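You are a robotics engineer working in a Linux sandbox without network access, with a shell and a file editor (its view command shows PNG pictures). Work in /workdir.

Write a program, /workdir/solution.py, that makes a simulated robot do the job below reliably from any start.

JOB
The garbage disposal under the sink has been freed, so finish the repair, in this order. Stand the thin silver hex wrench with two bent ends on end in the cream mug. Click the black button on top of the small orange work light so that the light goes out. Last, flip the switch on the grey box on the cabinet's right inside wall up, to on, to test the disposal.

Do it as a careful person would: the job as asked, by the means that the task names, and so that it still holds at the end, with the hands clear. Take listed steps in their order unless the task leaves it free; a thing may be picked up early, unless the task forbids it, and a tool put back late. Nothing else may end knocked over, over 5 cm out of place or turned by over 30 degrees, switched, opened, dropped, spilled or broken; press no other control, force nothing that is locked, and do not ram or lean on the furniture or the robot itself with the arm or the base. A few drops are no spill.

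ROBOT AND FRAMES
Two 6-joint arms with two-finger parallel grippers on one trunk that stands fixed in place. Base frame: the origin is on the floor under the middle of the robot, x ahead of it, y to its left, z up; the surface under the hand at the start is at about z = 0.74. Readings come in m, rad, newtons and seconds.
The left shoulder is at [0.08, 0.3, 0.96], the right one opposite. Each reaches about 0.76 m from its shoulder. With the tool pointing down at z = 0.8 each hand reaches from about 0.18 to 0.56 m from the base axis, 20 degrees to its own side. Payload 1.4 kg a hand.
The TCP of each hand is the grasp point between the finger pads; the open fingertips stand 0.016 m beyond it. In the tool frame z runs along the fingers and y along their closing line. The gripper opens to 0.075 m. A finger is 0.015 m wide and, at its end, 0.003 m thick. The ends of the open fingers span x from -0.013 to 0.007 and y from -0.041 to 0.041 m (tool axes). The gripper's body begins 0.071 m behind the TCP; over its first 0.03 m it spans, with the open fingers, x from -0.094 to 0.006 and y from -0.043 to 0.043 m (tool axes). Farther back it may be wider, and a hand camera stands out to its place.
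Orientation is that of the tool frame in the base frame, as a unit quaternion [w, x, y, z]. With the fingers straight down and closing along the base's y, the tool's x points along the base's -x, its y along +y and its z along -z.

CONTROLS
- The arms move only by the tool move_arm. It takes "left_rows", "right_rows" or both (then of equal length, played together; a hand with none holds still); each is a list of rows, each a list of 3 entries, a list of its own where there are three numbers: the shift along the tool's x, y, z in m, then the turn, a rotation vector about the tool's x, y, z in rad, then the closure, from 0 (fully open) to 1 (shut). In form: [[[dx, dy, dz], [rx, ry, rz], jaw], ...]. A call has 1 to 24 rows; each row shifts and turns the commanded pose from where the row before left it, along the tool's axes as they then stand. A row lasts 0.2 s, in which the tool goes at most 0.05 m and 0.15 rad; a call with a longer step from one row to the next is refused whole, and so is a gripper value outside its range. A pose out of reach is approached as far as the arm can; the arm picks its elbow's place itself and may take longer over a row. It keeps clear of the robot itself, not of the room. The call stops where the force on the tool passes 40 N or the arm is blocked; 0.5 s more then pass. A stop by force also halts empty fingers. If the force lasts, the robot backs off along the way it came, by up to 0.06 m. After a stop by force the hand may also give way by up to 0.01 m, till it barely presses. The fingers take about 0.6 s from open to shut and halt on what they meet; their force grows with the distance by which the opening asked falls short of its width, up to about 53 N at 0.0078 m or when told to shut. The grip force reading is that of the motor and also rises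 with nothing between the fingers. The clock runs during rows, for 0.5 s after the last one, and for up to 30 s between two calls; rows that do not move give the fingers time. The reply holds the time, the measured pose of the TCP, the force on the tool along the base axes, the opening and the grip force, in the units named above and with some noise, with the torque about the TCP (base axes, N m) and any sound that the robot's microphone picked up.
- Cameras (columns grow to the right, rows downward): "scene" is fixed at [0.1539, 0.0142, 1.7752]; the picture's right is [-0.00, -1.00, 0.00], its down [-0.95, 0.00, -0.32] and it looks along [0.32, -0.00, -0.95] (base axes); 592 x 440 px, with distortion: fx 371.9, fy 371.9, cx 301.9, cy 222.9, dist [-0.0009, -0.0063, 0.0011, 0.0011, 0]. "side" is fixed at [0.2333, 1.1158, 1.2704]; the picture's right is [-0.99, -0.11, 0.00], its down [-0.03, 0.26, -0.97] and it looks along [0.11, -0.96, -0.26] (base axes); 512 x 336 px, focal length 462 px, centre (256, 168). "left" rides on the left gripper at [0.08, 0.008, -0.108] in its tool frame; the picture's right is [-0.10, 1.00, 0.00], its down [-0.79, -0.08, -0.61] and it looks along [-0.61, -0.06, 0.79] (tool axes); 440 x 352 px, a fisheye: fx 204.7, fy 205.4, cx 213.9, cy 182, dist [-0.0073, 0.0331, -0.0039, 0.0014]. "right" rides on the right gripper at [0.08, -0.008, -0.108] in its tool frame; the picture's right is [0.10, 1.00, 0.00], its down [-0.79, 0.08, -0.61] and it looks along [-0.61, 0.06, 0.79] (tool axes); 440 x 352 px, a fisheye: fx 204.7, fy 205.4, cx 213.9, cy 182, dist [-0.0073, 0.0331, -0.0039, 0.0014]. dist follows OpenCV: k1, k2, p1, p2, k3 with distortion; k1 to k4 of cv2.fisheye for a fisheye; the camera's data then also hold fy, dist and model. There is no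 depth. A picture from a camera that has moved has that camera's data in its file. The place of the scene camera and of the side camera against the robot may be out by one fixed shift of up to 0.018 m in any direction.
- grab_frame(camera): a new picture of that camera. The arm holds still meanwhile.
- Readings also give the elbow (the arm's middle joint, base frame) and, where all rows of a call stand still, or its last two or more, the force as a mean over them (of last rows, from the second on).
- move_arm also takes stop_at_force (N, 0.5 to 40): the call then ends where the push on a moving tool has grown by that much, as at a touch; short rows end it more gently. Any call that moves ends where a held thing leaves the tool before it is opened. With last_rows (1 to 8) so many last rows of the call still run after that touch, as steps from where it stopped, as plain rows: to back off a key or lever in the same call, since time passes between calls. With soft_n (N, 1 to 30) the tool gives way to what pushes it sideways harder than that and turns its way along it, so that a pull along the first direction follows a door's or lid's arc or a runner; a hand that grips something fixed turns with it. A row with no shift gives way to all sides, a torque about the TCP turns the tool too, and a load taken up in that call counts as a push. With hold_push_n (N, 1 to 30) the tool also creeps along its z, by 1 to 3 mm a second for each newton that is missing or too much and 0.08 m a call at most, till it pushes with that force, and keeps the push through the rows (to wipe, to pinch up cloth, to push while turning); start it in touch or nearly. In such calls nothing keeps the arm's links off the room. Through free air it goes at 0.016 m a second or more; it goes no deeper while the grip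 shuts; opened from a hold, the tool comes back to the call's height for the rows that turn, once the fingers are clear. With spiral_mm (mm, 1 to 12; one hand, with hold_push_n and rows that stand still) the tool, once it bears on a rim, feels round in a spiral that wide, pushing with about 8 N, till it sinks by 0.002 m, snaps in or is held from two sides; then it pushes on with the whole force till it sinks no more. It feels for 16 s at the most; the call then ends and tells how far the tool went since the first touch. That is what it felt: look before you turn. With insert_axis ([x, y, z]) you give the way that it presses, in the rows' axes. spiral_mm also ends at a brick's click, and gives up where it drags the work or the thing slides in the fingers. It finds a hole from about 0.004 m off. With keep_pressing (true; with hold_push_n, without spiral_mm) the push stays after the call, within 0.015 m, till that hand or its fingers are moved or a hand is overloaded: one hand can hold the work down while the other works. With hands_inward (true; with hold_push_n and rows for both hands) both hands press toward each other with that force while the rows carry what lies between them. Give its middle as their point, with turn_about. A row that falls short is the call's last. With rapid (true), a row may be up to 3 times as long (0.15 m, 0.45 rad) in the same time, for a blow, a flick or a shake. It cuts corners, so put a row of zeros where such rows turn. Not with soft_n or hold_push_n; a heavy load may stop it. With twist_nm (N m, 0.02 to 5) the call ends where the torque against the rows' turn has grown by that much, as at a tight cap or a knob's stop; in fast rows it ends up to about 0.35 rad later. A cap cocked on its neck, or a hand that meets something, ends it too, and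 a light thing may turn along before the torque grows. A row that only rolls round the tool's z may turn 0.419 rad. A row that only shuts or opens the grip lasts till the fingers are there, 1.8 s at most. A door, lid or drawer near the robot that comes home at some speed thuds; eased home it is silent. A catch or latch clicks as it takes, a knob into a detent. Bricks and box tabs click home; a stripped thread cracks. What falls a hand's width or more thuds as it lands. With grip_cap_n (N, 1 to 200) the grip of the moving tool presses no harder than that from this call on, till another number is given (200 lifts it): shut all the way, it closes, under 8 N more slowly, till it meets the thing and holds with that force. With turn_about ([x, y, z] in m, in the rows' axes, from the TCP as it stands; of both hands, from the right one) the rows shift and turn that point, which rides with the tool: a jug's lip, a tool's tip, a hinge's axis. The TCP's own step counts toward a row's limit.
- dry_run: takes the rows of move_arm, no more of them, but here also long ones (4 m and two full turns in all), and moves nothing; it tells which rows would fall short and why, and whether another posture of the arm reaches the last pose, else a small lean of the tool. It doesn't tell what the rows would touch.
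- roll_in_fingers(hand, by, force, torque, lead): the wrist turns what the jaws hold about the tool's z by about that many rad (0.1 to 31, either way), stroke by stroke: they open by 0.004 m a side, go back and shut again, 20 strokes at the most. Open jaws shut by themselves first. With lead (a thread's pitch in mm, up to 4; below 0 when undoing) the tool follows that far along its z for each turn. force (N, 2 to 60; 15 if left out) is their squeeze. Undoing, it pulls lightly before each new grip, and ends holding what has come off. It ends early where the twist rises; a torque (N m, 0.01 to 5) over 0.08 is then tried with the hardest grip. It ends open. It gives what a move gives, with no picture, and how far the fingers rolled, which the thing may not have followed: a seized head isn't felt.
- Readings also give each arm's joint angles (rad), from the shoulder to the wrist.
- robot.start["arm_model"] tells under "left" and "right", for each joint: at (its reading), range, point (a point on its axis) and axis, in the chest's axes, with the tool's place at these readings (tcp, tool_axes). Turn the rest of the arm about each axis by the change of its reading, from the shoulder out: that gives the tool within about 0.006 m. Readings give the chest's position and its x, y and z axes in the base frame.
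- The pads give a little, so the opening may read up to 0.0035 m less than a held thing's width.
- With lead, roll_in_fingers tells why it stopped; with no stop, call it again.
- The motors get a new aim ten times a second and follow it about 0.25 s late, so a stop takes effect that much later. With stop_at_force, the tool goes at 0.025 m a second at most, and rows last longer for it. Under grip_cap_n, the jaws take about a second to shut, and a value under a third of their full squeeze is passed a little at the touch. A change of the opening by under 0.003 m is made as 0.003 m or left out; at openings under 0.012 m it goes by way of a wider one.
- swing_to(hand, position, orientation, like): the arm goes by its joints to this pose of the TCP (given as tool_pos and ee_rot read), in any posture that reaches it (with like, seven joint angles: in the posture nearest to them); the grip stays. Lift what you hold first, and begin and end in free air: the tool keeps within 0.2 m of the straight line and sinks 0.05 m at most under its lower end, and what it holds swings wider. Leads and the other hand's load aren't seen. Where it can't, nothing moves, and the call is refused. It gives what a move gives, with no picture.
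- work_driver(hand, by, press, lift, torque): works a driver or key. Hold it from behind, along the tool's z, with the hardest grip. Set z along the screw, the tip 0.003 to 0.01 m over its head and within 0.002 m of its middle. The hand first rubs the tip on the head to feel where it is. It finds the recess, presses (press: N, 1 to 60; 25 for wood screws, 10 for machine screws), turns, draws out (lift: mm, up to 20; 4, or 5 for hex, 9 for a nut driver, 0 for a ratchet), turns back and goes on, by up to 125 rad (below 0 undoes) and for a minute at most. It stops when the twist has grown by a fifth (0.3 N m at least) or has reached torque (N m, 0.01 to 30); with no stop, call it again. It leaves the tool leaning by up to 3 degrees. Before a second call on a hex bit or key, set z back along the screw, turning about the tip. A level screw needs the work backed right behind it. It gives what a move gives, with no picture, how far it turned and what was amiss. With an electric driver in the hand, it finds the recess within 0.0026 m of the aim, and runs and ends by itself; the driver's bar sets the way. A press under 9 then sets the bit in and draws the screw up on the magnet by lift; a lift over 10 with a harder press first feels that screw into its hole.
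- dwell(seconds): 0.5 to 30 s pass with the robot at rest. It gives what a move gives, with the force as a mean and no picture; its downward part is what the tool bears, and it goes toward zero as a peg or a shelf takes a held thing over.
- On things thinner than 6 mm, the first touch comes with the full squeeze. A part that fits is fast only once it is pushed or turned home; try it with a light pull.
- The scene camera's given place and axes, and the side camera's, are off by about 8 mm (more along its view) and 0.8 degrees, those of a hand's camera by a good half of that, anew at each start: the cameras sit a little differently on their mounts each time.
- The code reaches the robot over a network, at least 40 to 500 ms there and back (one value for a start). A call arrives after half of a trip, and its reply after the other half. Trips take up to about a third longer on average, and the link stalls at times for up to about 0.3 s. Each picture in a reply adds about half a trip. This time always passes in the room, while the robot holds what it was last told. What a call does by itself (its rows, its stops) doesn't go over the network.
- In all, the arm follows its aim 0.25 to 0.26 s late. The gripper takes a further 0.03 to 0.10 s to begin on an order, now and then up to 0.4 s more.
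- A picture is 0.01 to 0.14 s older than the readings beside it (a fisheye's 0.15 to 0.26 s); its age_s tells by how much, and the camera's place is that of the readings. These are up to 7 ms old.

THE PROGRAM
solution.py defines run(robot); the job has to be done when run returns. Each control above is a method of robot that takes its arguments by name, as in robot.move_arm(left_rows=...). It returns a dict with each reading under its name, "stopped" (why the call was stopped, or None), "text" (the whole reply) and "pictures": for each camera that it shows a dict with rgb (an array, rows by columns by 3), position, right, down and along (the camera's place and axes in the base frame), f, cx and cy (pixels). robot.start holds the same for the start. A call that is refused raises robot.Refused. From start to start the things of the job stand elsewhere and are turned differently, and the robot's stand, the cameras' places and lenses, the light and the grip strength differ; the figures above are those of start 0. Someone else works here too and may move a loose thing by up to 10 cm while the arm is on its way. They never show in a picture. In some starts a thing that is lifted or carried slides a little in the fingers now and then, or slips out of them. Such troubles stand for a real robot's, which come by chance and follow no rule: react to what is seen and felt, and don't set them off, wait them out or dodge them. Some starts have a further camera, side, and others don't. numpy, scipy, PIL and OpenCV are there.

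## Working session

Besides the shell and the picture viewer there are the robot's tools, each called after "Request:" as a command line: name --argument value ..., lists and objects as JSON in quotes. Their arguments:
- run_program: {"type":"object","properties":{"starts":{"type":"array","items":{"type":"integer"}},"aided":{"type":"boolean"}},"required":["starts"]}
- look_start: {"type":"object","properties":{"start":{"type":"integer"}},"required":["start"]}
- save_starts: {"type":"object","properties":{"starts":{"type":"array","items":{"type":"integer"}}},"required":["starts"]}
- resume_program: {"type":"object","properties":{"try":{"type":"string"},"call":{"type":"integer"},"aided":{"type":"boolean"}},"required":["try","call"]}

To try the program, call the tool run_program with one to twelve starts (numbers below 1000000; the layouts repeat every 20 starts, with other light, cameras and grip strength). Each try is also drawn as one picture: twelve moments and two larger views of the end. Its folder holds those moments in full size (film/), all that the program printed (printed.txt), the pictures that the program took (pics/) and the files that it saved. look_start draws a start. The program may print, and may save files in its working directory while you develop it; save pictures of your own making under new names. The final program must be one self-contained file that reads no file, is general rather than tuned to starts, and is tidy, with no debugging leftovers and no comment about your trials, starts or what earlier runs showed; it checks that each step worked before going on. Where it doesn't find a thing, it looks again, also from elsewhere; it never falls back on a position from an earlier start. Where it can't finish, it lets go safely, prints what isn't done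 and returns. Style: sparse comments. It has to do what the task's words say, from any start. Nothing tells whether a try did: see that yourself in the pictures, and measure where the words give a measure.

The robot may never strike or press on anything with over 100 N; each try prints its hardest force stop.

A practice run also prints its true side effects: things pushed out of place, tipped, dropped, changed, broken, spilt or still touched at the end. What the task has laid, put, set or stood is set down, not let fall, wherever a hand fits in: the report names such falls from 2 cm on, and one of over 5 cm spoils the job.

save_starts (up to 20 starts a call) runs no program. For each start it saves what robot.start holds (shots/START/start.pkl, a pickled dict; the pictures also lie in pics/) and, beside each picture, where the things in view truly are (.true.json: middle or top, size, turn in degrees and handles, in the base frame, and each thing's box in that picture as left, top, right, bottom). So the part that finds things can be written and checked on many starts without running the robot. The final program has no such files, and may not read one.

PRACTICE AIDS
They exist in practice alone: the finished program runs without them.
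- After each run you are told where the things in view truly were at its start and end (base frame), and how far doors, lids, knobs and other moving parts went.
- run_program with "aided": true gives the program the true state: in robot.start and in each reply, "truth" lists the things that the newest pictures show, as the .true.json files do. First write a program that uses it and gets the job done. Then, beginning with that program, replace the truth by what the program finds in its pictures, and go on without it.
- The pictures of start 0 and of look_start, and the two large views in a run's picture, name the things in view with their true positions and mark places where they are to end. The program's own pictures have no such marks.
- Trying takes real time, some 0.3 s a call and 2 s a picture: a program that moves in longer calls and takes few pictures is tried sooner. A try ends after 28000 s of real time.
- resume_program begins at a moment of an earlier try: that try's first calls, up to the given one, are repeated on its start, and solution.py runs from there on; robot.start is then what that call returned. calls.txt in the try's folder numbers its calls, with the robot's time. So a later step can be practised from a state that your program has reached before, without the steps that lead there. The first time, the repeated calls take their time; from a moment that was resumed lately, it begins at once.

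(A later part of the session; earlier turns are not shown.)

```bash
cd /workdir/dev; cat p1_geom.py p3_plan.py
```

```text
"""Stand the hex wrench in the mug, click the work light off, flip the disposal switch on."""
import itertools
import re
import time
from functools import partial

import cv2
import numpy as np
from scipy import ndimage
from scipy.optimize import least_squares, minimize
from scipy.spatial.transform import Rotation

TABLE = 0.74
UP = np.array([0.0, 0.0, 1.0])
SIDE = {"left": 1.0, "right": -1.0}

# Sizes of the things, in metres.
SHAFT, LEG, ROD = 0.111, 0.028, 0.003
MUG_R, MUG_TOP, MUG_FLOOR = 0.0372, TABLE + 0.095, TABLE + 0.008
BUTTON_R, BUTTON_TOP = 0.0065, TABLE + 0.087
BOWL_R, BOWL_TOP = 0.074, TABLE + 0.067
CLUTTER_TOP, SWITCH_Z = TABLE + 0.03, TABLE + 0.30

# Points of the hand in the tool frame.
TIP = np.array([0.002, 0.0, 0.016])
PINCH = np.array([0.002, 0.0, 0.013])


class Trouble(Exception):
    """A step cannot go on."""


class Lost(Trouble):
    """A thing is not where it was; the step can begin again."""


def rx(a):
    c, s = np.cos(a), np.sin(a)
    return np.array([[1, 0, 0], [0, c, -s], [0, s, c]])


def ry(a):
    c, s = np.cos(a), np.sin(a)
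    return np.array([[c, 0, s], [0, 1, 0], [-s, 0, c]])


def rz(a):
    c, s = np.cos(a), np.sin(a)
    return np.array([[c, -s, 0], [s, c, 0], [0, 0, 1]])


def turn(vector):
    return cv2.Rodrigues(np.asarray(vector, float))[0]


def rotvec(matrix):
    return Rotation.from_matrix(matrix).as_rotvec()


def norm(v):
    return np.linalg.norm(v, axis=-1)


def wrap(a):
    return (a + np.pi) % (2 * np.pi) - np.pi


def heading(a):
    return np.array([np.cos(a), np.sin(a), 0.0])


def tool_frame(yaw, tilt, roll=0.0):
    """Fingers swung up from straight down by tilt toward yaw; the camera is then underneath."""
    return rz(yaw) @ ry(np.pi - tilt) @ rz(roll)


def lifted(pose, by):
    return pose[0] + by * UP, pose[1]


def drawn_back(pose, height):
    """The pose so much higher, back along the fingers."""
    return pose[0] + height * pose[1][:, 2] / pose[1][2, 2], pose[1]


def placed(point, frame, offset):
    """The TCP pose that puts a point of the tool at a point of the room."""
    return point - frame @ offset, frame


# ---------------------------------------------------------------- kinematics

Q_LOW = np.array([-2.0, -1.535, 0.245, -1.535, -1.535, -2.059])
Q_HIGH = np.array([2.0, 2.059, 3.054, 1.535, 1.535, 2.059])
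UPPER, FORE, CRANK, NECK = 0.264, np.hypot(0.245, 0.06), np.arctan2(0.06, 0.245), 0.074
WRIST = np.array([-0.044, 0.0, -0.1663])
FLANGE = ry(np.pi / 2)
STIFFNESS = np.array([80.0, 80.0, 80.0, 10.0, 10.0, 10.0])


def root(hand):
    return np.array([0.06, 0.3 * SIDE[hand], 0.96])


def chain(hand, q):
    """Origins and frames of shoulder, elbow, wrist pitch, wrist centre and tool."""
    swing = rz(q[0])
    shoulder = root(hand) + 0.02 * swing[:, 0]
    upper = swing @ ry(q[1])
    elbow = shoulder + UPPER * upper[:, 2]
    fore = swing @ ry(q[1] + q[2] - np.pi / 2)
    pitch = elbow + fore @ [0.245, 0, 0.06]
    neck = fore @ ry(q[3])
    wrist = pitch + NECK * neck[:, 0]
    tool = neck @ rz(q[4]) @ rx(q[5]) @ FLANGE
    return (shoulder, upper), (elbow, fore), (pitch, neck), (wrist, neck), (wrist - tool @ WRIST, tool)


def forward(hand, q):
    return chain(hand, q)[-1]


def inverse(hand, p, frame, least_bend=None):
    """Joint angles for a TCP pose, or None; with least_bend the arm stops short of a pose that is too far."""
    w = p + frame @ WRIST - root(hand)
    swing = np.arctan2(w[1], w[0])
    m = rz(-swing) @ frame @ FLANGE.T
    yaw, pitch = np.arcsin(np.clip(m[1, 0], -1, 1)), np.arctan2(-m[2, 0], m[0, 0])
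    rest = (ry(pitch) @ rz(yaw)).T @ m
    r, z = np.hypot(w[0], w[1]) - 0.02 - NECK * np.cos(pitch), w[2] + NECK * np.sin(pitch)
    c = (r * r + z * z - UPPER ** 2 - FORE ** 2) / (2 * UPPER * FORE)
    if least_bend is not None:
        c = min(c, np.cos(least_bend))
    if abs(c) > 1:
        return None
    bend = np.arccos(c)
    lift = np.arctan2(r, z) - np.arctan2(FORE * np.sin(bend), UPPER + FORE * np.cos(bend))
    q = np.array([swing, lift, bend + CRANK, wrap(pitch - lift - bend - CRANK + np.pi / 2), yaw,
                  np.arctan2(rest[2, 1], rest[1, 1])])
    return q if slack(q) >= 0 else None


def slack(q):
    return min((q - Q_LOW).min(), (Q_HIGH - q).min())


def jacobian(hand, q, offset):
    def at(v):
        p, frame = forward(hand, v)
        return p + frame @ offset
    return np.array([(at(q + d) - at(q - d)) / 2e-4 for d in np.eye(6) * 1e-4]).T


# ---------------------------------------------------------------- collision model

FINGER_BALLS = np.array([[-0.006, 0.004, -0.016, 0.011], [-0.012, 0.006, -0.042, 0.017],
                         [-0.046, 0.003, -0.051, 0.014], [-0.084, 0.003, -0.058, 0.011]])
HAND_BALLS = np.array([[x, y, -0.088, 0.019] for x in (-0.012, -0.044, -0.076) for y in (-0.026, 0.026)]
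                      + [[-0.044, 0, -0.12, 0.036], [-0.044, 0, -0.166, 0.036], [0.015, 0, -0.12, 0.01],
                         [0.04, 0, -0.12, 0.01], [0.062, 0, -0.12, 0.01], [0.089, 0, -0.12, 0.021]])
LINK_BALLS = (np.array([[0, 0, z, 0.042] for z in (0.0, 0.07, 0.14, 0.2, 0.264)]),
              np.array([[x, 0, 0.06, 0.038] for x in (0.04, 0.09, 0.14, 0.19)]),
              np.array([[0, 0, 0, 0.044]]), np.array([[0, 0, 0.066, 0.042]]))
ARM_BALL_COUNT = 9
TIP_BALLS, NECK_BALLS = [-8, -4], [-7, -3]

# The cabinet about the switch's pivot (x inward, y left, z up): low and high corners of boxes.
CABINET = np.array([[[-0.082, -0.075, -0.3], [-0.06, -0.024, 0.32]],
                    [[-0.06, -0.075, -0.3], [0.5, -0.036, 0.32]],
                    [[-0.126, -0.29, -0.3], [-0.09, -0.062, 0.32]],
                    [[-0.142, -0.53, -0.3], [-0.09, -0.29, 0.32]],
                    [[-0.11, -0.075, 0.29], [0.5, 0.86, 0.5]],
                    [[-0.13, 0.78, -0.3], [0.5, 1.3, 0.32]],
                    [[0.12, -0.075, -0.3], [0.5, 0.86, 0.32]],
                    [[-0.003, -0.036, -0.058], [0.12, 0.036, 0.058]]])
TRUNK = np.array([[[-0.1, -0.42, 0.8], [0.16, 0.42, 0.862]], [[-0.07, -0.04, 0.86], [0.01, 0.04, 1.9]]])


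def balls(hand, q, opening=0.075, load=None):
    """Spheres (x, y, z, r) that cover the arm, the hand and what it holds."""
    fingers = [np.c_[FINGER_BALLS[:, 0], s * (FINGER_BALLS[:, 1] + opening / 2), FINGER_BALLS[:, 2:]] for s in (-1, 1)]
    tool = np.vstack([HAND_BALLS] + ([] if load is None else [load.balls()]) + fingers)
    return np.vstack([np.c_[b[:, :3] @ frame.T + p, b[:, 3]]
                      for b, (p, frame) in zip(LINK_BALLS + (tool,), chain(hand, q))])


def box_distance(points, boxes):
    d = np.maximum(boxes[None, :, 0] - points[:, None], points[:, None] - boxes[None, :, 1])
    return (norm(np.maximum(d, 0)) + np.minimum(d.max(2), 0)).min(1)


def slab_distance(across, above):
    return np.hypot(np.maximum(across, 0), np.maximum(above, 0)) + np.minimum(np.maximum(across, above), 0)


class Room:
    """What the arms must keep off."""
    MIDDLE, RADIUS, STEP = np.array([0.42, 0.0, TABLE]), 0.6, 0.004

    def __init__(self):
        self.cabinet = None
        self.posts = {}
        self.arms = {}
        self.bare = np.zeros((2 * round(self.RADIUS / self.STEP) + 1,) * 2)

    def bareness(self, points):
        """How far the table is known to be bare round these points."""
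        cell = np.rint((points[..., :2] - self.MIDDLE[:2] + self.RADIUS) / self.STEP).astype(int).clip(0, len(self.bare) - 1)
        return self.bare[cell[..., 1], cell[..., 0]]

    def over_clutter(self, spheres):
        return (slab_distance(self.bareness(spheres[:, :3]), spheres[:, 2] - CLUTTER_TOP) - spheres[:, 3]).min()

    def gaps(self, hand, spheres, skip=(), floor=TABLE):
        p = spheres[:, :3]
        pivot, axes = self.cabinet
        d = np.minimum(p[:, 2] - floor, box_distance((p - pivot) @ axes, CABINET))
        for name, (top, radius) in self.posts.items():
            if name not in skip:
                d = np.minimum(d, slab_distance(norm(p[:, :2] - top[:2]) - radius, p[:, 2] - top[2]))
        for name, other in self.arms.items():
            if name != hand:
                d = np.minimum(d, (norm(p[:, None] - other[None, :, :3]) - other[None, :, 3]).min(1))
        outer = slice(ARM_BALL_COUNT, None)
        own = np.vstack([spheres[:4], np.r_[root(hand) - 0.06 * UP, 0.05]])
        d[outer] = np.minimum(d[outer], box_distance(p[outer], TRUNK))
        d[outer] = np.minimum(d[outer], (norm(p[outer, None] - own[None, :, :3]) - own[None, :, 3]).min(1))
        return d - spheres[:, 3]


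def between(hand, a, b, straight):
    """Postures from a to b, by the joints or with the TCP on a straight line."""
    pa, pb = forward(hand, a)[0], forward(hand, b)[0]
    count = int(max(np.abs(b - a).max() / 0.05, norm(pb - pa) / 0.015)) + 2
    path = [a + t * (b - a) for t in np.linspace(0, 1, count)]
    if straight:
        path = [a] + [inverse(hand, pa + t * (pb - pa), forward(hand, q)[1])
                      for t, q in zip(np.linspace(0, 1, count)[1:-1], path[1:-1])] + [b]
        if any(q is None for q in path) or np.abs(np.diff(path, axis=0)).max() > 0.2:
            return None
    return path


def find_path(room, hand, start, goal, opening, load):
    """Postures from start to goal that keep off the room and above the things on the table; None if there are none."""
    def gaps(q):
        return room.gaps(hand, balls(hand, q, opening, load), floor=TABLE + 0.06)

    def leg(a, b, need):
        for straight in (True, False):
            path = between(hand, a, b, straight)
            if path and all((gaps(q) >= need).all() for q in path[1:-1]):
                return path
        return None

    rng = np.random.default_rng(0)
    for margin in (0.04, 0.025, 0.012):
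        need = np.minimum(margin, np.minimum(gaps(start), gaps(goal)) - 0.003)
        path = leg(start, goal, need)
        if path:
            return path
        for spread in np.linspace(0.1, 0.9, 150):
            via = (start + goal) / 2 + spread * rng.normal(size=6) * [0.6, 0.8, 0.8, 1, 0.5, 0.5]
            via = np.clip(via, Q_LOW + 0.15, Q_HIGH - 0.2)
            first = gaps(via).min() > margin and leg(start, via, need)
            second = first and leg(via, goal, need)
            if second:
                return first + second[1:]
    return None


# ---------------------------------------------------------------- choosing poses

FREE = SHAFT - 0.023


def merit(room, hand, poses, opening, skip=(), load=None):
    """How well the arm can take these poses: up to 2.5, or None if it cannot."""
    free, gap, over = 0.3, 0.04, 0.025
    for pose in poses:
        q = inverse(hand, *pose)
        if q is None or slack(q) < 0.08:
            return None
        spheres = balls(hand, q, opening, load)
        gaps = room.gaps(hand, spheres, skip)
        gaps[TIP_BALLS + NECK_BALLS] += 0.02
        free, gap, over = min(free, slack(q)), min(gap, gaps.min()), min(over, room.over_clutter(spheres))
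        if gap < 0.008:
            return None
    return 1.0 + free / 0.3 + gap / 0.04 + over / 0.05


def pick_pose(middle, yaw, angle):
    """The hand on the lying wrench, whose free end points along yaw and toward the camera."""
    return placed(middle - (FREE - SHAFT / 2) * heading(yaw), tool_frame(yaw + np.pi, -angle), PINCH)


def pick_merit(room, hand, middle, yaw, angle):
    pose = pick_pose(np.r_[middle[:2], TABLE + ROD], yaw, angle)
    low = merit(room, hand, [pose], 0.03)
    high = low and merit(room, hand, [drawn_back(pose, 0.04), drawn_back(pose, 0.1)], 0.075)
    return high and min(low, high)


def stand_pose(top, frame, held, above, back=0.0):
    """The hand with the wrench's foot so far above the mug's rim and so far back from its place in the mug."""
    ahead = frame[:, 2] * [1, 1, 0] / norm(frame[:2, 2])
    return placed(top + above * UP - back * ahead + 0.4 * (frame @ (held.foot - PINCH)) * [1, 1, 0], frame, held.foot)


def viewing_pose(top, frame, held):
    """The hand so far back that its camera sees the whole rim."""
    return stand_pose(top, frame, held, 0.035, np.interp(frame[2, 2], [-0.5, -0.2], [0.045, 0.085]))


def best_stand(room, hand, held, leans=(0.2, 0.28, 0.36)):
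    """Tool frame and merit for standing the wrench in the mug, leaning a little away from the hand; or None."""
    top, options = np.r_[room.posts["mug"][0][:2], MUG_TOP], []
    for lean, yaw in itertools.product(leans, np.radians(np.arange(-170, 180, 10))):
        frame = tool_frame(yaw, np.pi / 2 - held.angle - lean)
        poses = [stand_pose(top, frame, held, *at) for at in ((MUG_FLOOR - MUG_TOP,), (0.02,), (-0.02, 0.06))]
        value = merit(room, hand, poses + [viewing_pose(top, frame, held)], 0.03, ("mug", "handle"))
        if value:
            q = inverse(hand, *poses[0])
            options.append((frame, value - 0.1 * abs(q[4]) - 0.1 * abs(q[5]) - 2 * (lean - 0.2)))
    return best_of(options) if options else None


def pick_options(room, middle, yaw, angles, hands=tuple(SIDE)):
    """(hand, yaw of the free end, angle, merit) of each way to take the wrench."""
    ways = itertools.product(hands, (yaw, yaw + np.pi), angles)
    return [way + (value,) for way in ways for value in [pick_merit(room, way[0], middle, *way[1:])] if value]


def alike(way, other):
    return way[0] == other[0] and abs(wrap(way[1] - other[1])) < 0.5


class Grasps:
    """Chooses how to take the wrench: so that it can go straight into the mug, or else so that it can be laid better."""
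    UPRIGHT = np.radians([18, 14, 10, 6, 3])
    ANY = np.radians([10, 0, -6, -12, -20, -28, -36, -44])

    def __init__(self, room, missed=()):
        self.room, self.missed, self.stands = room, missed, {}

    def stand(self, hand, angle):
        if (hand, angle) not in self.stands:
            best = best_stand(self.room, hand, Held(angle, FREE, np.pi / 2), (0.2, 0.28))
            self.stands[hand, angle] = best and best[1]
        return self.stands[hand, angle]

    def direct(self, middle, yaw):
        return [(hand, end, angle, min(value, stand) + 0.3 * (value + stand) + 0.5 * angle)
                for hand, end, angle, value in pick_options(self.room, middle, yaw, self.UPRIGHT)
                for stand in [self.stand(hand, angle)] if stand]

    def choose(self, middle, yaw, taken=None):
        """The best (hand, yaw of the free end, angle, merit), keeping to a way already taken where that is sound."""
        options = self.direct(middle, yaw) or [way[:3] + (way[3] + 0.5 * way[2],) for way in pick_options(self.room, middle, yaw, self.ANY)]
        if not options:
            raise Trouble("the wrench is out of reach")
        missed = [way for place, way in self.missed if norm(place - middle) < 0.04]
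        return max([way for way in options if taken and alike(way, taken)] or options,
                   key=lambda way: way[3] - sum(alike(way, other) * (1 + (way[2] == other[2])) for other in missed))

    def resting_place(self, hand, angle, start):
        """Middle and yaw for laying the wrench on bare table, from where it can be taken well."""
        spots = []
        for x, y, yaw in grid(np.arange(0.26, 0.6, 0.025), np.arange(-0.35, 0.36, 0.025), np.radians(np.arange(0, 360, 15))):
            middle = np.array([x, y, TABLE + ROD])
            bare = min(self.room.bareness(middle + np.outer([-0.05, 0, 0.05], heading(yaw))).min(), 0.07)
            value = bare > 0.03 and pick_merit(self.room, hand, middle, yaw, angle)
            if value:
                spots.append((middle, yaw, min(value, 3.2) + 20 * bare - norm(middle - start)))
        spots = sorted(spots, key=lambda spot: -spot[2])[:200]
        spots = [(middle, yaw, value + best_of(ways)[3]) for middle, yaw, value in spots for ways in [self.direct(middle, yaw)] if ways]
        if not spots:
            raise Trouble("no place to lay the wrench for a better grasp")
        return best_of(spots)[:2]


def best_press(room, button, hands):
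    """Hand and tool frame for pressing the button with the shut fingertips."""
    options = []
    for hand, tilt, swing in itertools.product(hands, np.radians(np.arange(-5, 66, 10)), np.radians(np.arange(-60, 61, 20))):
        away = button - root(hand)
        frame = tool_frame(np.arctan2(away[1], away[0]) + swing, tilt)
        pose = placed(button, frame, TIP)
        value = merit(room, hand, [pose, lifted(pose, 0.08), lifted(pose, -0.015)], 0.0, ("light",))
        if value:
            options.append((hand, frame, value - 0.6 * abs(tilt - 0.1) - 0.3 * abs(swing)))
    if not options:
        raise Trouble("the work light is out of reach")
    return best_of(options)[:2]


# The lever's lower outer corner while it is off, about its pivot.
CORNER = np.array([-0.0204, 0.0, -0.0131])
LEAST_BEND = 0.27


class Flick:
    """A way to lift the lever: with the back of the shut fingers, or the outside of the upper open one."""

    def __init__(self, hand, inward, yaw, rise, roll):
        self.hand, self.frame = hand, tool_frame(inward + yaw, np.pi / 2 + rise, roll)
        self.ahead = heading(inward + yaw)
        self.opening = 0.072 if roll else 0.0
        self.contact = np.array([0.0, 0.0405, 0.008]) if roll else np.array([-0.010, 0.0, 0.007])
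        self.style = rise - 0.6 * abs(yaw + 0.2) - (0.1 if roll else 0.2)

    def posture(self, cabinet, back, down=0.006):
        pivot, axes = cabinet
        point = pivot + axes @ CORNER - down * UP - back * self.ahead
        return inverse(self.hand, *placed(point, self.frame, self.contact), LEAST_BEND)

    def short(self, cabinet):
        """By how much the stretched arm stops short of its place under the lever."""
        p, frame = forward(self.hand, self.posture(cabinet, 0.0, 0.0))
        return norm(p + frame @ self.contact - cabinet[0] - cabinet[1] @ CORNER)

    def merit(self, room):
        postures = [self.posture(room.cabinet, back) for back in (0.0, 0.06)]
        if any(q is None for q in postures):
            return -np.inf
        gap = min(np.delete(room.gaps(self.hand, balls(self.hand, q, self.opening)), TIP_BALLS).min() for q in postures)
        free = min(np.delete(np.minimum(q - Q_LOW, Q_HIGH - q), 2).min() for q in postures)
        return (min(gap, 0.02) / 0.02 + 100 * min(gap - 0.006, 0) + min(postures[0][2] - CRANK, 0.5) + min(free, 0.4)
                - 150 * self.short(room.cabinet) + self.style)


def best_flick(room, hands):
    inward = np.arctan2(room.cabinet[1][1, 0], room.cabinet[1][0, 0])
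    leans = [(rise, 0) for rise in (12, 16, 20, 25)] + [(rise, 80) for rise in (-4, 0, 5)]
    options = [Flick(hand, inward, *np.radians([yaw, *lean]))
               for hand, yaw, lean in itertools.product(hands, range(-48, 13, 3), leans)]
    return max(options, key=lambda flick: flick.merit(room))
```

```bash
cd /workdir/dev; cat p4_robot.py p5_wrench.py
```

```text
# ---------------------------------------------------------------- driving the arms

class Arm:
    """One arm with its camera, and the pose it was last told to hold."""

    def __init__(self, job, hand):
        self.job, self.hand, self.held = job, hand, None
        self.p, self.frame = self.pose()
        self.jaw = float(np.clip(1 - self.opening() / 0.075, 0, 1))
        picture = job.robot.start["pictures"][hand]
        self.eye = HandEye(picture, self.p, self.frame)
        self.eye.learn(picture, self.opening())

    def reading(self, name):
        return np.array(self.job.last[f"{self.hand}_{name}"], float)

    def opening(self):
        return float(self.reading("opening"))

    def joints(self):
        a, s = self.reading("joint angles"), SIDE[self.hand]
        return np.array([-s * a[0], a[1], a[3], a[4], s * (a[5] - np.pi / 2), -s * a[6]])

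    def pose(self):
        return self.reading("tool_pos"), forward(self.hand, self.joints())[1]

    def point(self, offset):
        p, frame = self.pose()
        return p + frame @ offset

    def command(self):
        q = inverse(self.hand, self.p, self.frame, 0.05)
        return self.joints() if q is None else q

    def look(self):
        return self.eye.view(self.job.picture(self.hand), self.opening())

    def play(self, poses, opening=None, pace=0.049):
        """Go through the poses; returns why the arm stopped early, or None."""
        if opening is not None:
            self.jaw = float(np.clip(1 - opening / 0.075, 0, 1))
        steps = [step for leg in zip([(self.p, self.frame)] + poses, poses) for step in spaced(leg, pace)]
        for first in range(0, len(steps), 24):
            batch = [(self.p, self.frame)] + steps[first:first + 24]
            rows = [[(a[1].T @ (b[0] - a[0])).tolist(), rotvec(a[1].T @ b[1]).tolist(), self.jaw]
                    for a, b in zip(batch, batch[1:])]
            stopped = self.job.call("move_arm", **{f"{self.hand}_rows": rows})["stopped"]
            self.p, self.frame = batch[-1]
            if stopped:
                self.relax()
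            if self.held and self.opening() < 0.003:
                self.held = None
                raise Lost("the wrench slipped out of the fingers")
            if stopped:
                return stopped
        return None

    def relax(self):
        """Take the measured posture as the command, so that the arm presses on nothing."""
        q, s = bounded(self.joints()), SIDE[self.hand]
        self.p, self.frame = forward(self.hand, q)
        try:
            stopped = self.job.call("swing_to", hand=self.hand, position=self.p.tolist(),
                                    orientation=np.roll(Rotation.from_matrix(self.frame).as_quat(), 1).tolist(),
                                    like=[-s * q[0], q[1], 0.0, q[2], q[3], s * q[4] + np.pi / 2, -s * q[5]])["stopped"]
        except self.job.robot.Refused:
            stopped = True
        if stopped:
            self.p, self.frame = self.pose()

    def shift(self, by, pace=0.02, opening=None):
        return self.play([(self.p + by, self.frame)], opening, pace)

    def grip(self, opening):
        return self.play([(self.p, self.frame)], opening)

    def steer(self, goal, opening=None):
        """Go to a commanded posture by the joints."""
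        start, goal = self.command(), bounded(goal)
        count = int(np.abs(goal - start).max() / 0.025) + 1
        return self.play([forward(self.hand, q) for q in np.linspace(start, goal, count + 1)[1:]], opening)

    def reach(self, goal, offset, within, opening=None, tries=6):
        """Correct the command for sag and friction until a point of the tool is measured where this posture has it."""
        if goal is None:
            raise Trouble(f"out of the {self.hand} arm's reach")
        p, frame = forward(self.hand, goal)
        for gain in [1.0] + [0.6] * (tries - 1):
            stopped = self.steer(self.command() + gain * (goal - self.joints()), opening)
            if stopped or norm(p + frame @ offset - self.point(offset)) < within:
                break
        return stopped

    def settle(self, pose, offset, within, opening=None):
        return self.reach(inverse(self.hand, *pose, 0.2), offset, within, opening)

    def sink(self, point, offset, beyond, patience=3):
        """Lower a point of the tool by small steps till it bears near the given place, or is so far beyond it."""
        heights = [self.point(offset)[2]]
        clicks = self.job.clicks
        while len(heights) < 20 and heights[-1] > point[2] - beyond and clicks == self.job.clicks:
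            if self.shift(np.r_[0.4 * (point - self.point(offset))[:2].clip(-0.005, 0.005), -0.003]):
                break
            heights.append(self.point(offset)[2])
            steps = patience if heights[-1] < point[2] + 0.008 else 7
            if len(heights) > steps and heights[-1 - steps] - heights[-1] < 0.003:
                break
        return self.point(offset)[2] - point[2]

    def give(self, offset, force):
        """The joints are soft: this much more command makes a point of the tool push with the given force."""
        return jacobian(self.hand, self.joints(), offset).T @ force / STIFFNESS

    def travel(self, pose, opening=None):
        """Go to a pose through free air."""
        room = self.job.room
        room.arms = {name: balls(name, arm.joints(), load=arm.held) for name, arm in self.job.arms.items()}
        goal = inverse(self.hand, *pose)
        path = goal is not None and find_path(room, self.hand, bounded(self.joints()), goal,
                                              max(self.opening(), opening or 0), self.held)
        if not path:
            raise Trouble(f"no clear way for the {self.hand} arm")
        poses = [(self.p, self.frame)] + [forward(self.hand, q) for q in path[1:]]
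        return self.play(spaced(poses, 0.022 if self.held else 0.036), opening)

    def withdraw(self):
        """Back off from low work, first along the fingers."""
        if self.pose()[0][2] < TABLE + 0.16:
            if not self.held:
                self.shift(-0.04 * self.frame[:, 2], 0.012)
            self.shift(max(TABLE + 0.16 + 0.08 * bool(self.held) - self.p[2], 0) * UP)

    def overlook(self, place):
        """A picture of the table round a place from well above it."""
        away = np.arctan2(*(place - root(self.hand))[1::-1])
        for height, tilt in itertools.product((0.26, 0.22), (0.3, 0.6, 0.9)):
            pose = np.r_[place[:2], TABLE + height] - 0.15 * (tilt - 0.3) * heading(away), tool_frame(away, tilt)
            if merit(self.job.room, self.hand, [pose], 0.075, load=self.held):
                self.travel(pose, None if self.held else 0.075)
                return self.look()
        return None

    def park(self, swing=0.8):
        """Go out of the way of the other arm and of the scene camera."""
        room = self.job.room
        self.withdraw()
        for yaw in SIDE[self.hand] * np.arange(swing, -0.3, -0.1):
            pose = root(self.hand) + 0.24 * heading(yaw) + 0.08 * UP, tool_frame(yaw, 0.6)
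            if room.gaps(self.hand, balls(self.hand, inverse(self.hand, *pose), load=self.held))[ARM_BALL_COUNT:].min() > 0.06:
                break
        for _ in range(3):
            if norm(self.p - pose[0]) < 0.005 or not self.travel(pose, None if self.held else 0.075):
                break
        room.arms[self.hand] = balls(self.hand, self.joints(), load=self.held)


def spaced(poses, pace):
    """Poses at even steps along the way through the given ones."""
    legs = [(a, b[0] - a[0], rotvec(a[1].T @ b[1])) for a, b in zip(poses, poses[1:])]
    way = np.cumsum([0] + [max(norm(shift), 0.33 * norm(spin)) + 1e-9 for _, shift, spin in legs])
    steps = []
    for at in np.interp(np.linspace(0, way[-1], int(way[-1] / pace) + 2)[1:], way, np.arange(len(way))):
        (p, frame), shift, spin = legs[min(int(at), len(legs) - 1)]
        part = at - min(int(at), len(legs) - 1)
        steps.append((p + part * shift, frame @ turn(part * spin)))
    return steps


def bounded(q):
    """The posture kept off the joints' stops and off a straight elbow."""
    return np.clip(q, Q_LOW + [0.01, 0.01, 0.13, 0.01, 0.01, 0.01], Q_HIGH - 0.01)


# For each thing: its finder, its height, and the least score in the scene's and in a hand's picture.
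THINGS = {"wrench": (find_wrench, TABLE + ROD, 0.5, 0.55), "mug": (find_mug, MUG_TOP, 0.62, 0.4),
          "light": (find_button, BUTTON_TOP, 0.27, 0.5), "bowl": (find_bowl, BOWL_TOP, 0.4, 1.0)}


class Job:
    """The robot, and what it has seen of the room."""

    def __init__(self, robot):
        self.robot, self.last, self.room, self.clicks = robot, dict(robot.start), Room(), 0
        self.arms = {hand: Arm(self, hand) for hand in SIDE}
        self.cabinets = find_cabinet(View(robot.start["pictures"]["scene"]))
        self.room.cabinet = self.cabinets[0][:2]
        self.scene, self.seen, self.guesses = None, {}, {}

    def call(self, name, **arguments):
        reply = getattr(self.robot, name)(**arguments)
        self.last.update(reply)
        self.clicks += len(re.findall(r"heard:.*click", reply["text"]))
        return reply

    def picture(self, camera):
        time.sleep(0.25)
        return self.call("grab_frame", camera=camera)["pictures"][camera]

    def look(self):
        view = View(self.picture("scene"))
        for arm in self.arms.values():
            view.hide(balls(arm.hand, arm.joints(), load=arm.held))
        return view

    def sight(self, name, view, near=None, radius=0.55):
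        """The place of a thing in a picture (of the wrench also its yaw and handedness), or None."""
        finder, height, *least = THINGS[name]
        *found, score = finder(view, np.r_[(Room.MIDDLE if near is None else near)[:2], height], radius)
        self.guesses[name] = found[0]
        if score < least[view.fisheye]:
            return None
        if name == "mug":
            self.room.posts.update(mug=(found[0], 0.04), handle=(found[0] - 0.012 * UP, 0.07))
        elif name != "wrench":
            self.room.posts[name] = found[0], {"light": 0.038, "bowl": BOWL_R + 0.002}[name]
        return found

    def survey(self, swing=0.8):
        """Park the arms and note the tall things that the scene camera shows."""
        for arm in self.arms.values():
            arm.park(swing)
        self.scene = self.look()
        self.seen = {name: self.sight(name, self.scene) for name in ("mug", "light", "bowl")}

    def surveyed(self, name):
        if name not in self.seen:
            self.seen[name] = self.sight(name, self.scene)
        return self.seen[name]

    def search(self, name):
        """A thing's place from the last survey; else look again with the arms elsewhere, then with the hands."""
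        if not self.surveyed(name):
            self.survey(1.4)
        if self.surveyed(name):
            return self.seen[name]
        for place in [self.guesses[name]] + list(grid([0.33, 0.5], [0.3, 0.1, -0.1, -0.3], [TABLE])):
            arm = self.only("left" if place[1] > 0 else "right")
            view = arm.overlook(place)
            found = view and self.sight(name, view, place, 0.2)
            if found:
                return found
        return None

    def locate(self, name):
        found = self.search(name)
        if not found:
            raise Trouble(f"the {name} is nowhere to be seen")
        return found

    def only(self, hand):
        """This arm, with the other one out of its way."""
        for arm in self.arms.values():
            if arm.hand != hand:
                arm.park()
        return self.arms[hand]


# ---------------------------------------------------------------- step 1: the wrench

def hover_over_wrench(job, grasps, middle, way):
    """Bring a hand close over the wrench, following it where it has been moved."""
    height = 0.1
    for _ in range(8):
        hand, end, angle, _ = way
        arm, pose = job.only(hand), drawn_back(pick_pose(middle, end, angle), height)
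        if height < 0.1:
            arm.settle(pose, PINCH, 0.004)
        else:
            arm.travel(pose, 0.075)
        found = job.sight("wrench", arm.look(), middle, 0.14)
        if not found and height == 0.1:
            break
        if not found:
            height = 0.1
            continue
        off, turned = norm(found[0][:2] - middle[:2]), wrap(2 * (found[1] - end)) / 2
        middle, yaw, twist = found
        if off > 0.045 or abs(turned) > 0.25 or not pick_merit(job.room, hand, middle, end + turned, angle):
            way, height = grasps.choose(middle, yaw, way if off < 0.045 else None), 0.1
        elif height < 0.1 and off < 0.015:
            return arm, middle, end + turned, angle, twist
        else:
            way, height = (hand, end + turned, angle, 0), 0.04
    raise Lost("the wrench is not where it was")


def take_wrench(job, middle, yaw, missed):
    """Pinch the wrench near one end and lift it; returns the arm that holds it."""
    grasps = Grasps(job.room, list(missed))
    way = grasps.choose(middle, yaw)
    missed.append((middle, way))
    arm, middle, end, angle, twist = hover_over_wrench(job, grasps, middle, way)
    pose = pick_pose(middle, end, angle)
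    arm.settle(lifted(pose, 0.018), PINCH, 0.002, 0.03)
    arm.sink(pose[0] + pose[1] @ PINCH, PINCH, 0.025)
    arm.grip(0.0)
    if not 0.003 < arm.opening() < 0.012:
        arm.grip(0.03)
        raise Lost("the fingers missed the wrench")
    missed.pop()
    arm.held = Held(angle, FREE, np.pi * (twist > 0))
    arm.shift(0.04 * UP, 0.008)
    see_wrench_in_hand(arm)
    arm.shift(0.08 * UP)
    return arm


def lay_wrench(job, arm):
    """Lay the wrench on bare table where it can be taken better."""
    held = arm.held
    middle, yaw = Grasps(job.room).resting_place(arm.hand, held.angle, arm.point(PINCH))
    pose = pick_pose(middle, yaw, held.angle)
    arm.travel(drawn_back(pose, 0.1))
    arm.settle(lifted(pose, 0.03), PINCH, 0.005)
    arm.sink(pose[0] + pose[1] @ PINCH, PINCH, 0.03)
    arm.shift(0.005 * UP)
    arm.held = None
    arm.grip(0.03)


def see_wrench_in_hand(arm):
    view = arm.look()
    arm.held.measure(view)
    return view


def hover_over_mug(job, arm):
    """Bring the wrench's foot just over the mug, following the mug where it has been moved; returns the tool's frame."""
    room, held = job.room, arm.held
    for _ in range(6):
        top, angle, plan = room.posts["mug"][0], held.angle, best_stand(room, arm.hand, held)
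        if not plan:
            break
        frame = plan[0]
        arm.travel(viewing_pose(top, frame, held))
        found = job.sight("mug", see_wrench_in_hand(arm), top, 0.13)
        if not found:
            view = arm.overlook(top)
            if not (view and job.sight("mug", view, top, 0.2) or job.sight("mug", job.look())):
                break
        elif norm(found[0][:2] - top[:2]) < 0.045 and abs(held.angle - angle) < 0.12:
            arm.settle(viewing_pose(found[0], frame, held), held.foot, 0.006)
            top, found = found[0], job.sight("mug", see_wrench_in_hand(arm), found[0], 0.06)
            if found and norm(found[0] - top) < 0.02:
                arm.settle(stand_pose(found[0], frame, held, 0.02), held.foot, 0.003)
                top, score = find_mug(see_wrench_in_hand(arm), found[0], 0.04)
                if score > 0.3 and norm(top[:2] - found[0][:2]) < 0.02 and abs(held.angle - angle) < 0.2:
                    return frame
    return None


def lower_into_mug(job, arm, frame):
    """Set the wrench on the mug's floor and let go; returns whether it got there."""
    held = arm.held
    top = job.room.posts["mug"][0]
    for above in (-0.025, -0.068):
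        arm.settle(stand_pose(top, frame, held, above), held.foot, 0.004)
    pose = stand_pose(top, frame, held, MUG_FLOOR + ROD - MUG_TOP)
    if arm.sink(pose[0] + frame @ held.foot, held.foot, 0.01, 2) > 0.025:
        return False
    arm.shift(0.005 * UP)
    arm.held = None
    arm.grip(0.022)
    return True


def move_wrench(job, middle, yaw, missed):
    """Take the wrench to the mug, or else lay it better; returns whether it was let go in the mug."""
    arm = take_wrench(job, middle, yaw, missed)
    for _ in range(3):
        frame = hover_over_mug(job, arm)
        if frame is None:
            break
        if lower_into_mug(job, arm, frame):
            return True
        arm.withdraw()
    lay_wrench(job, arm)
    return False


def stand_wrench(job):
    wrench, missed = job.locate("wrench"), []
    for _ in range(8):
        top = job.locate("mug")[0]
        empty, released = mouth(job.scene, top), False
        job.room.bare = bare_table(job.scene, wrench_line(*wrench))
        try:
            released = move_wrench(job, *wrench[:2], missed)
        except Lost as reason:
            print(f"Starting over, as {reason}.")
        job.survey()
        filled = job.seen["mug"] and new_in_mouth(empty, mouth(job.scene, job.seen["mug"][0])) > 0.13
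        if filled and (released or not job.surveyed("wrench")):
            return
        wrench = job.search("wrench")
        if not wrench and released:
            return
        if not wrench:
            raise Trouble("the wrench is nowhere to be seen")
    raise Trouble("the wrench would not stay in hand")
```

```bash
cd /workdir/dev; cat p6_light.py p7_flip.py p8_main.py dbg.py mk.sh sh.py
```

```text
# ---------------------------------------------------------------- step 2: the work light

def hover_over_button(job, button):
    """Bring a hand close over the button, following the light where it has been moved."""
    hand, frame = best_press(job.room, button, SIDE)
    height = 0.08
    for _ in range(8):
        arm, pose = job.only(hand), placed(button + height * UP, frame, TIP)
        if height < 0.08:
            arm.settle(pose, TIP, 0.004)
        else:
            arm.travel(pose, 0.075)
        found = job.sight("light", arm.look(), button, 0.13)
        if not found:
            break
        off, button = norm(found[0][:2] - button[:2]), found[0]
        if off > 0.045:
            (hand, frame), height = best_press(job.room, button, SIDE), 0.08
        elif height < 0.08 and off < 0.01:
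            return arm, frame, button
        else:
            height = 0.035
    raise Lost("the work light is not where it was")


def press_button(job, button, most):
    """Press ever harder, up to the given force, till the button clicks."""
    arm, frame, button = hover_over_button(job, button)
    clicks = job.clicks
    arm.settle(placed(button + 0.014 * UP, frame, TIP), TIP, 0.0015, 0.0)
    arm.sink(button, TIP, 0.014)
    start, touch = arm.command(), arm.point(TIP)
    for force in np.arange(2.0, most, 2.0):
        if job.clicks > clicks or norm(arm.point(TIP) - touch) > 0.01 or arm.steer(start + arm.give(TIP, -force * UP)):
            break
    arm.play([lifted(arm.pose(), 0.01), lifted(arm.pose(), 0.06)], pace=0.02)


def click_light(job):
    button = job.locate("light")[0]
    lit, clicks = job.scene, job.clicks
    for force in (12, 16, 20, 26, 32, 38):
        try:
            press_button(job, button, force)
        except Lost as reason:
            print(f"Starting over, as {reason}.")
        job.survey()
        button = job.locate("light")[0]
        if dimming(lit, job.scene, button) > (0.002 if (job.clicks - clicks) % 2 else 0.008):
            return
    raise Trouble("the light stays on")


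# ---------------------------------------------------------------- step 3: the switch

def see_switch(job, arm, doubt, angle=OFF):
    """Correct the cabinet's place from the hand's camera; returns the picture, or None if the switch does not show."""
    view = arm.look()
    pivot, axes, score = fit_switch(view, *job.room.cabinet, doubt, angle)
    if score < 0.4:
        return None
    job.room.cabinet = pivot, axes
    return view


def push_up(arm, flick, cabinet, force, draw):
    """Lift the lever from under it. Drawing back a little keeps it from jamming, which a stretched arm needs most."""
    under = flick.posture(cabinet, 0.0)
    draw = max(draw, np.interp(under[2] - CRANK, [0.35, 0.7], [0.003, 0.0]))
    push = flick.posture(cabinet, flick.short(cabinet) + draw, 0.0) - under
    push += arm.give(flick.contact, force * (UP - 0.35 * cabinet[1][:, 0]))
    start = arm.command()
    arm.play([forward(arm.hand, bounded(start + t * push)) for t in np.linspace(0, 1, int(force / 2.7) + 1)[1:]])
    arm.play([arm.pose()])


def lift_lever(job, arm, flick, force, draw):
    """Come under the lever, push it up, and draw back."""
    room, wide = job.room, max(flick.opening, 0.035)
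    for back, within, doubt in ((0.05, 0.005, 0.015), (0.022, 0.002, 0.008)):
        if arm.reach(flick.posture(room.cabinet, back), flick.contact, within, wide) or not see_switch(job, arm, doubt):
            break
    else:
        arm.grip(flick.opening)
        if not any(arm.reach(flick.posture(room.cabinet, back), flick.contact, 0.0015) for back in (0.012, 0.0)):
            push_up(arm, flick, room.cabinet, force, draw)
    arm.shift(-0.06 * flick.ahead, 0.008, wide)
    arm.reach(flick.posture(room.cabinet, 0.08), flick.contact, 0.01, tries=1)


def face_switch(job):
    """Bring a hand before the switch; returns it and the way to lift the lever."""
    room = job.room
    for cabinet, doubt in itertools.product(job.cabinets[:3], (0.04, 0.08)):
        room.cabinet = cabinet[:2]
        flick = best_flick(room, SIDE)
        if not np.isfinite(flick.merit(room)):
            continue
        arm = job.only(flick.hand)
        for back, doubt in ((0.12 + doubt, doubt), (0.10, 0.02)):
            q = next(q for q in (flick.posture(room.cabinet, b) for b in np.r_[np.arange(back, 0.06, -0.01), 0.06]) if q is not None)
            arm.travel(forward(arm.hand, q), 0.072)
            if not see_switch(job, arm, doubt):
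                break
            flick = best_flick(room, [arm.hand])
        else:
            return arm, flick
    room.cabinet = job.cabinets[0][:2]
    raise Trouble("the switch is nowhere to be seen")


def flip_switch(job):
    arm, flick = face_switch(job)
    arm.travel(forward(arm.hand, flick.posture(job.room.cabinet, 0.08)), 0.072)
    for force, draw in ((17, 0.0), (22, 0.0), (24, 0.003), (29, 0.0), (34, 0.0015), (36, 0.0)):
        lift_lever(job, arm, flick, force, draw)
        arm.grip(0.072)
        view = see_switch(job, arm, 0.012, None)
        if view and lever_is_up(view, *job.room.cabinet) > 0.45:
            return
    raise Trouble("the switch stays off")


def let_go(job):
    """Lay down what is held and take the hands clear."""
    for arm in job.arms.values():
        try:
            if arm.held:
                arm.withdraw()
                lay_wrench(job, arm)
            arm.park()
        except (Trouble, job.robot.Refused) as reason:
            print(f"The {arm.hand} arm stays where it is: {reason}.")


def run(robot):
    job = Job(robot)
    steps = [("stand the wrench in the mug", stand_wrench), ("click the work light off", click_light),
             ("flip the disposal switch on", flip_switch)]
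    try:
        for arm in job.arms.values():
            arm.shift(0.08 * UP)
        job.survey()
        while steps:
            steps[0][1](job)
            steps.pop(0)
    except (Trouble, robot.Refused) as reason:
        print(f"Stopped, as {reason}. Not done: {'; '.join(name for name, _ in steps)}.")
    let_go(job)


import pickle, traceback
np.set_printoptions(precision=3, suppress=True, linewidth=200)
_LOG, _T, _J = [], {}, []
def _pack(x):
    if isinstance(x, View):
        d = {k: v for k, v in vars(x).items() if k not in ('log', 'slopes')}
        if 'hid' not in d: x.hid = d['hid'] = np.packbits(x.hidden > 0.5)
        d.pop('hidden'); return d
    if isinstance(x, Held): return x.state.copy()
    return x
def _truth(name):
    try:
        if name == 'find_wrench': return np.array(_T['offset hex wrench']['centre'])
        if name == 'find_mug': t = _T['mug']; return np.r_[t['centre'][:2], MUG_TOP] - 0.019 * heading(np.radians(t['yaw']))
        if name == 'find_button': return np.array(_T['work light button']['handles'][0])
        if name == 'fit_switch': return np.array(_T['disposal switch']['pivot'])
    except KeyError: return None
def _mm(v): return ','.join('%d' % round(x * 1000) for x in v)
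_OUT = open('dbg.txt', 'w')
def _say(*a): print('%5.1f' % _J[0].last['clock'] if _J else '', *a, file=_OUT, flush=True)
def _wrap(name, f):
    def g(*a, **k):
        pa = [_pack(x) for x in a]; t0 = time.time(); r = f(*a, **k); dt = time.time() - t0
        v = next(x for x in a if isinstance(x, View))
        _LOG.append(dict(name=name, args=pa, out=r, T=dict(_T), state=a[0].state.copy() if name == 'measure' else None,
                         last={k: v for k, v in _J[0].last.items() if k.startswith(('left', 'right', 'clock'))} if _J else None))
        tr = _truth(name); s = '#%d %s%s' % (len(_LOG) - 1, name, ' hand' if v.fisheye else '')
        if name == 'find_cabinet': _say(s, [(_mm(p), round(x, 2)) for p, _, x in r[:2]])
        elif isinstance(r, (tuple, list)): _say(s, '%.2f' % r[-1], 'at', _mm(r[0]), 'off', _mm(r[0] - a[1]) if v.fisheye else '', 'err ' + _mm(r[0] - tr) if tr is not None else '', ('yaw %.0f tw %d' % (np.degrees(r[1]), r[2])) if name == 'find_wrench' else '', '%.1fs' % dt)
        elif name == 'measure': _say(s, '%.2f' % r, pa[0], '->', a[0].state, {k: _T.get('offset hex wrench', {}).get(k) for k in ('centre', 'tilt', 'foot_top_z')} if _T else '')
        else: _say(s, '%.4f' % r)
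        return r
    return g
_names = {k: v[0].__name__ for k, v in THINGS.items()}
for _n in 'find_cabinet find_wrench find_mug find_button find_bowl fit_switch dimming lever_is_up'.split():
    globals()[_n] = _wrap(_n, globals()[_n])
for _n, _v in THINGS.items(): THINGS[_n] = (globals()[_names[_n]],) + _v[1:]
Held.measure = _wrap('measure', Held.measure)
def _trace(owner, name, show=None):
    f = getattr(owner, name) if owner else globals()[name]
    def g(*a, **k):
        t0 = time.time()
        try: r = f(*a, **k)
        except Trouble as e: _say('!!', name, e); raise
        _say('--', name, show(a, r) if show else '', '%.1fs' % (time.time() - t0)); return r
    setattr(owner, name, g) if owner else globals().__setitem__(name, g)
_trace(Arm, 'sink', lambda a, r: 'left %s F %s' % (_mm(a[0].point(a[2]) - a[1]), a[0].reading('wrist_force')))
_trace(Arm, 'reach', lambda a, r: '%s left %s %s' % (a[0].hand, _mm(a[0].point(a[2]) - forward(a[0].hand, a[1])[0] - forward(a[0].hand, a[1])[1] @ a[2]), r or ''))
_trace(Arm, 'travel', lambda a, r: '%s %s %s' % (a[0].hand, _mm(a[1][0]), r or ''))
_trace(Arm, 'grip', lambda a, r: '%.3f -> %.4f' % (a[1], a[0].opening()))
_trace(Grasps, 'choose', lambda a, r: '%s end %.0f angle %.0f merit %.2f' % (r[0], np.degrees(r[1]), np.degrees(r[2]), r[3]))
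_trace(Grasps, 'resting_place', lambda a, r: '%s %.0f' % (_mm(r[0]), np.degrees(r[1])))
_trace(None, 'best_press', lambda a, r: '%s z %s' % (r[0], r[1][:, 2]))
_trace(None, 'best_flick', lambda a, r: '%s z %s open %.3f merit %.2f' % (r.hand, r.frame[:, 2], r.opening, r.merit(a[0])))
for _n in 'take_wrench lay_wrench hover_over_mug lower_into_mug stand_wrench press_button click_light lift_lever flip_switch'.split():
    _trace(None, _n, lambda a, r: '' if r is None or isinstance(r, Arm) else r[:, 2] if isinstance(r, np.ndarray) else r)
_trace(None, 'new_in_mouth', lambda a, r: '%.3f' % r)
_call = Job.call
def _dcall(self, name, **kw):
    _J[:] = [self]; r = _call(self, name, **kw)
    tr = r.get('truth', [])
    for t in (tr.get('things', []) if isinstance(tr, dict) else tr):
        o = _T.get(t['name'])
        if o and t['name'] in ('offset hex wrench', 'mug', 'work light', 'scrap bowl') and norm(np.subtract(o['centre'], t['centre'])) > 0.012 and not (t['name'][0] == 'o' and t['centre'][2] > 0.75):
            _say('   MOVED', t['name'], _mm(np.subtract(t['centre'], o['centre'])), 'yaw', o.get('yaw'), t.get('yaw'))
        _T[t['name']] = t
    if r['stopped']: _say('   STOP', name, r['stopped'][:100])
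    for l in r['text'].split('\n'):
        if 'heard' in l: _say('   ', l[:80])
    return r
Job.call = _dcall
_run = run
def run(robot):
    t0 = time.time()
    try: _run(robot)
    except Exception: traceback.print_exc(); _say(traceback.format_exc())
    finally: pickle.dump(_LOG, open('log.pkl', 'wb')); _say('end %.0fs' % (time.time() - t0))
cd /workdir/dev
cat p1_geom.py p2a_view.py p2b_switch.py p2c_things.py p3_plan.py p4_robot.py p5_wrench.py p6_light.py p7_flip.py p8_main.py > clean.py
if [ "$1" = clean ]; then cp clean.py ../solution.py; else cat clean.py dbg.py > ../solution.py; fi
python -m pyflakes clean.py 2>/dev/null; python -c "import ast;ast.parse(open('/workdir/solution.py').read())"; wc -l clean.py
# sh.py run:idx,idx ... [-z half] draws logged finder results
from lib import *
G=globals();loadsrc(G,*ALL);ims=[];half=None;cols=3;args=sys.argv[1:];bare=False
while args[0][0]=='-':
    o=args.pop(0)
    if o=='-z': half=int(args.pop(0))
    if o=='-c': cols=int(args.pop(0))
    if o=='-b': bare=True
for a in args:
    run,idx=a.split(':');L=load(run if 'start' in run else os.path.basename(sorted(glob.glob('/workdir/runs/*_start'+run))[-1]))
    for i in map(int,idx.split(',')):
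        e=L[i];v=views(G,e)[-1];n=e['name'];o=e['out'];sets=[];c=None
        if n=='find_wrench': sets=[(wrench_line(*o[:3]),(0,255,0))];c=o[0]
        if n=='find_mug': sets=[(mug_outline(v,o[0],np.eye(3))[0][:,1],(0,255,0))];c=o[0]
        if n=='find_button': sets=[(o[0]+ring(BUTTON_R,4),(0,255,0))];c=o[0]
        if n=='find_bowl': sets=[(o[0]+ring(BOWL_R,12),(0,255,0))];c=o[0]
        if n=='fit_switch': sets=[(switch_outline(v,o[0],o[1],e['args'][4])[0][:,1],(0,255,0))];c=o[0]
        if n=='measure':
            P=strokes(np.concatenate(Held.corners(e['state'][None])),0.015).reshape(-1,3)@v.tool[1].T+v.tool[0];sets=[(P,(0,255,0))];c=P[-8]
        if n in('rod_in_mug','lever_is_up'): c=e['args'][1]
        if n=='dimming': c=e['args'][2]
        if half:
            hh=half if v.fisheye else half//2;im=draw(v,[] if bare else sets,max(1,round(200/hh)),(v.pix(c),hh))
        else: im=draw(v,[] if bare else sets,1)
        ims.append(label(im,'%s #%d %s %.2f'%(run,i,n,o[-1] if isinstance(o,(tuple,list)) else o)))
save('o',tile(ims,cols))
```

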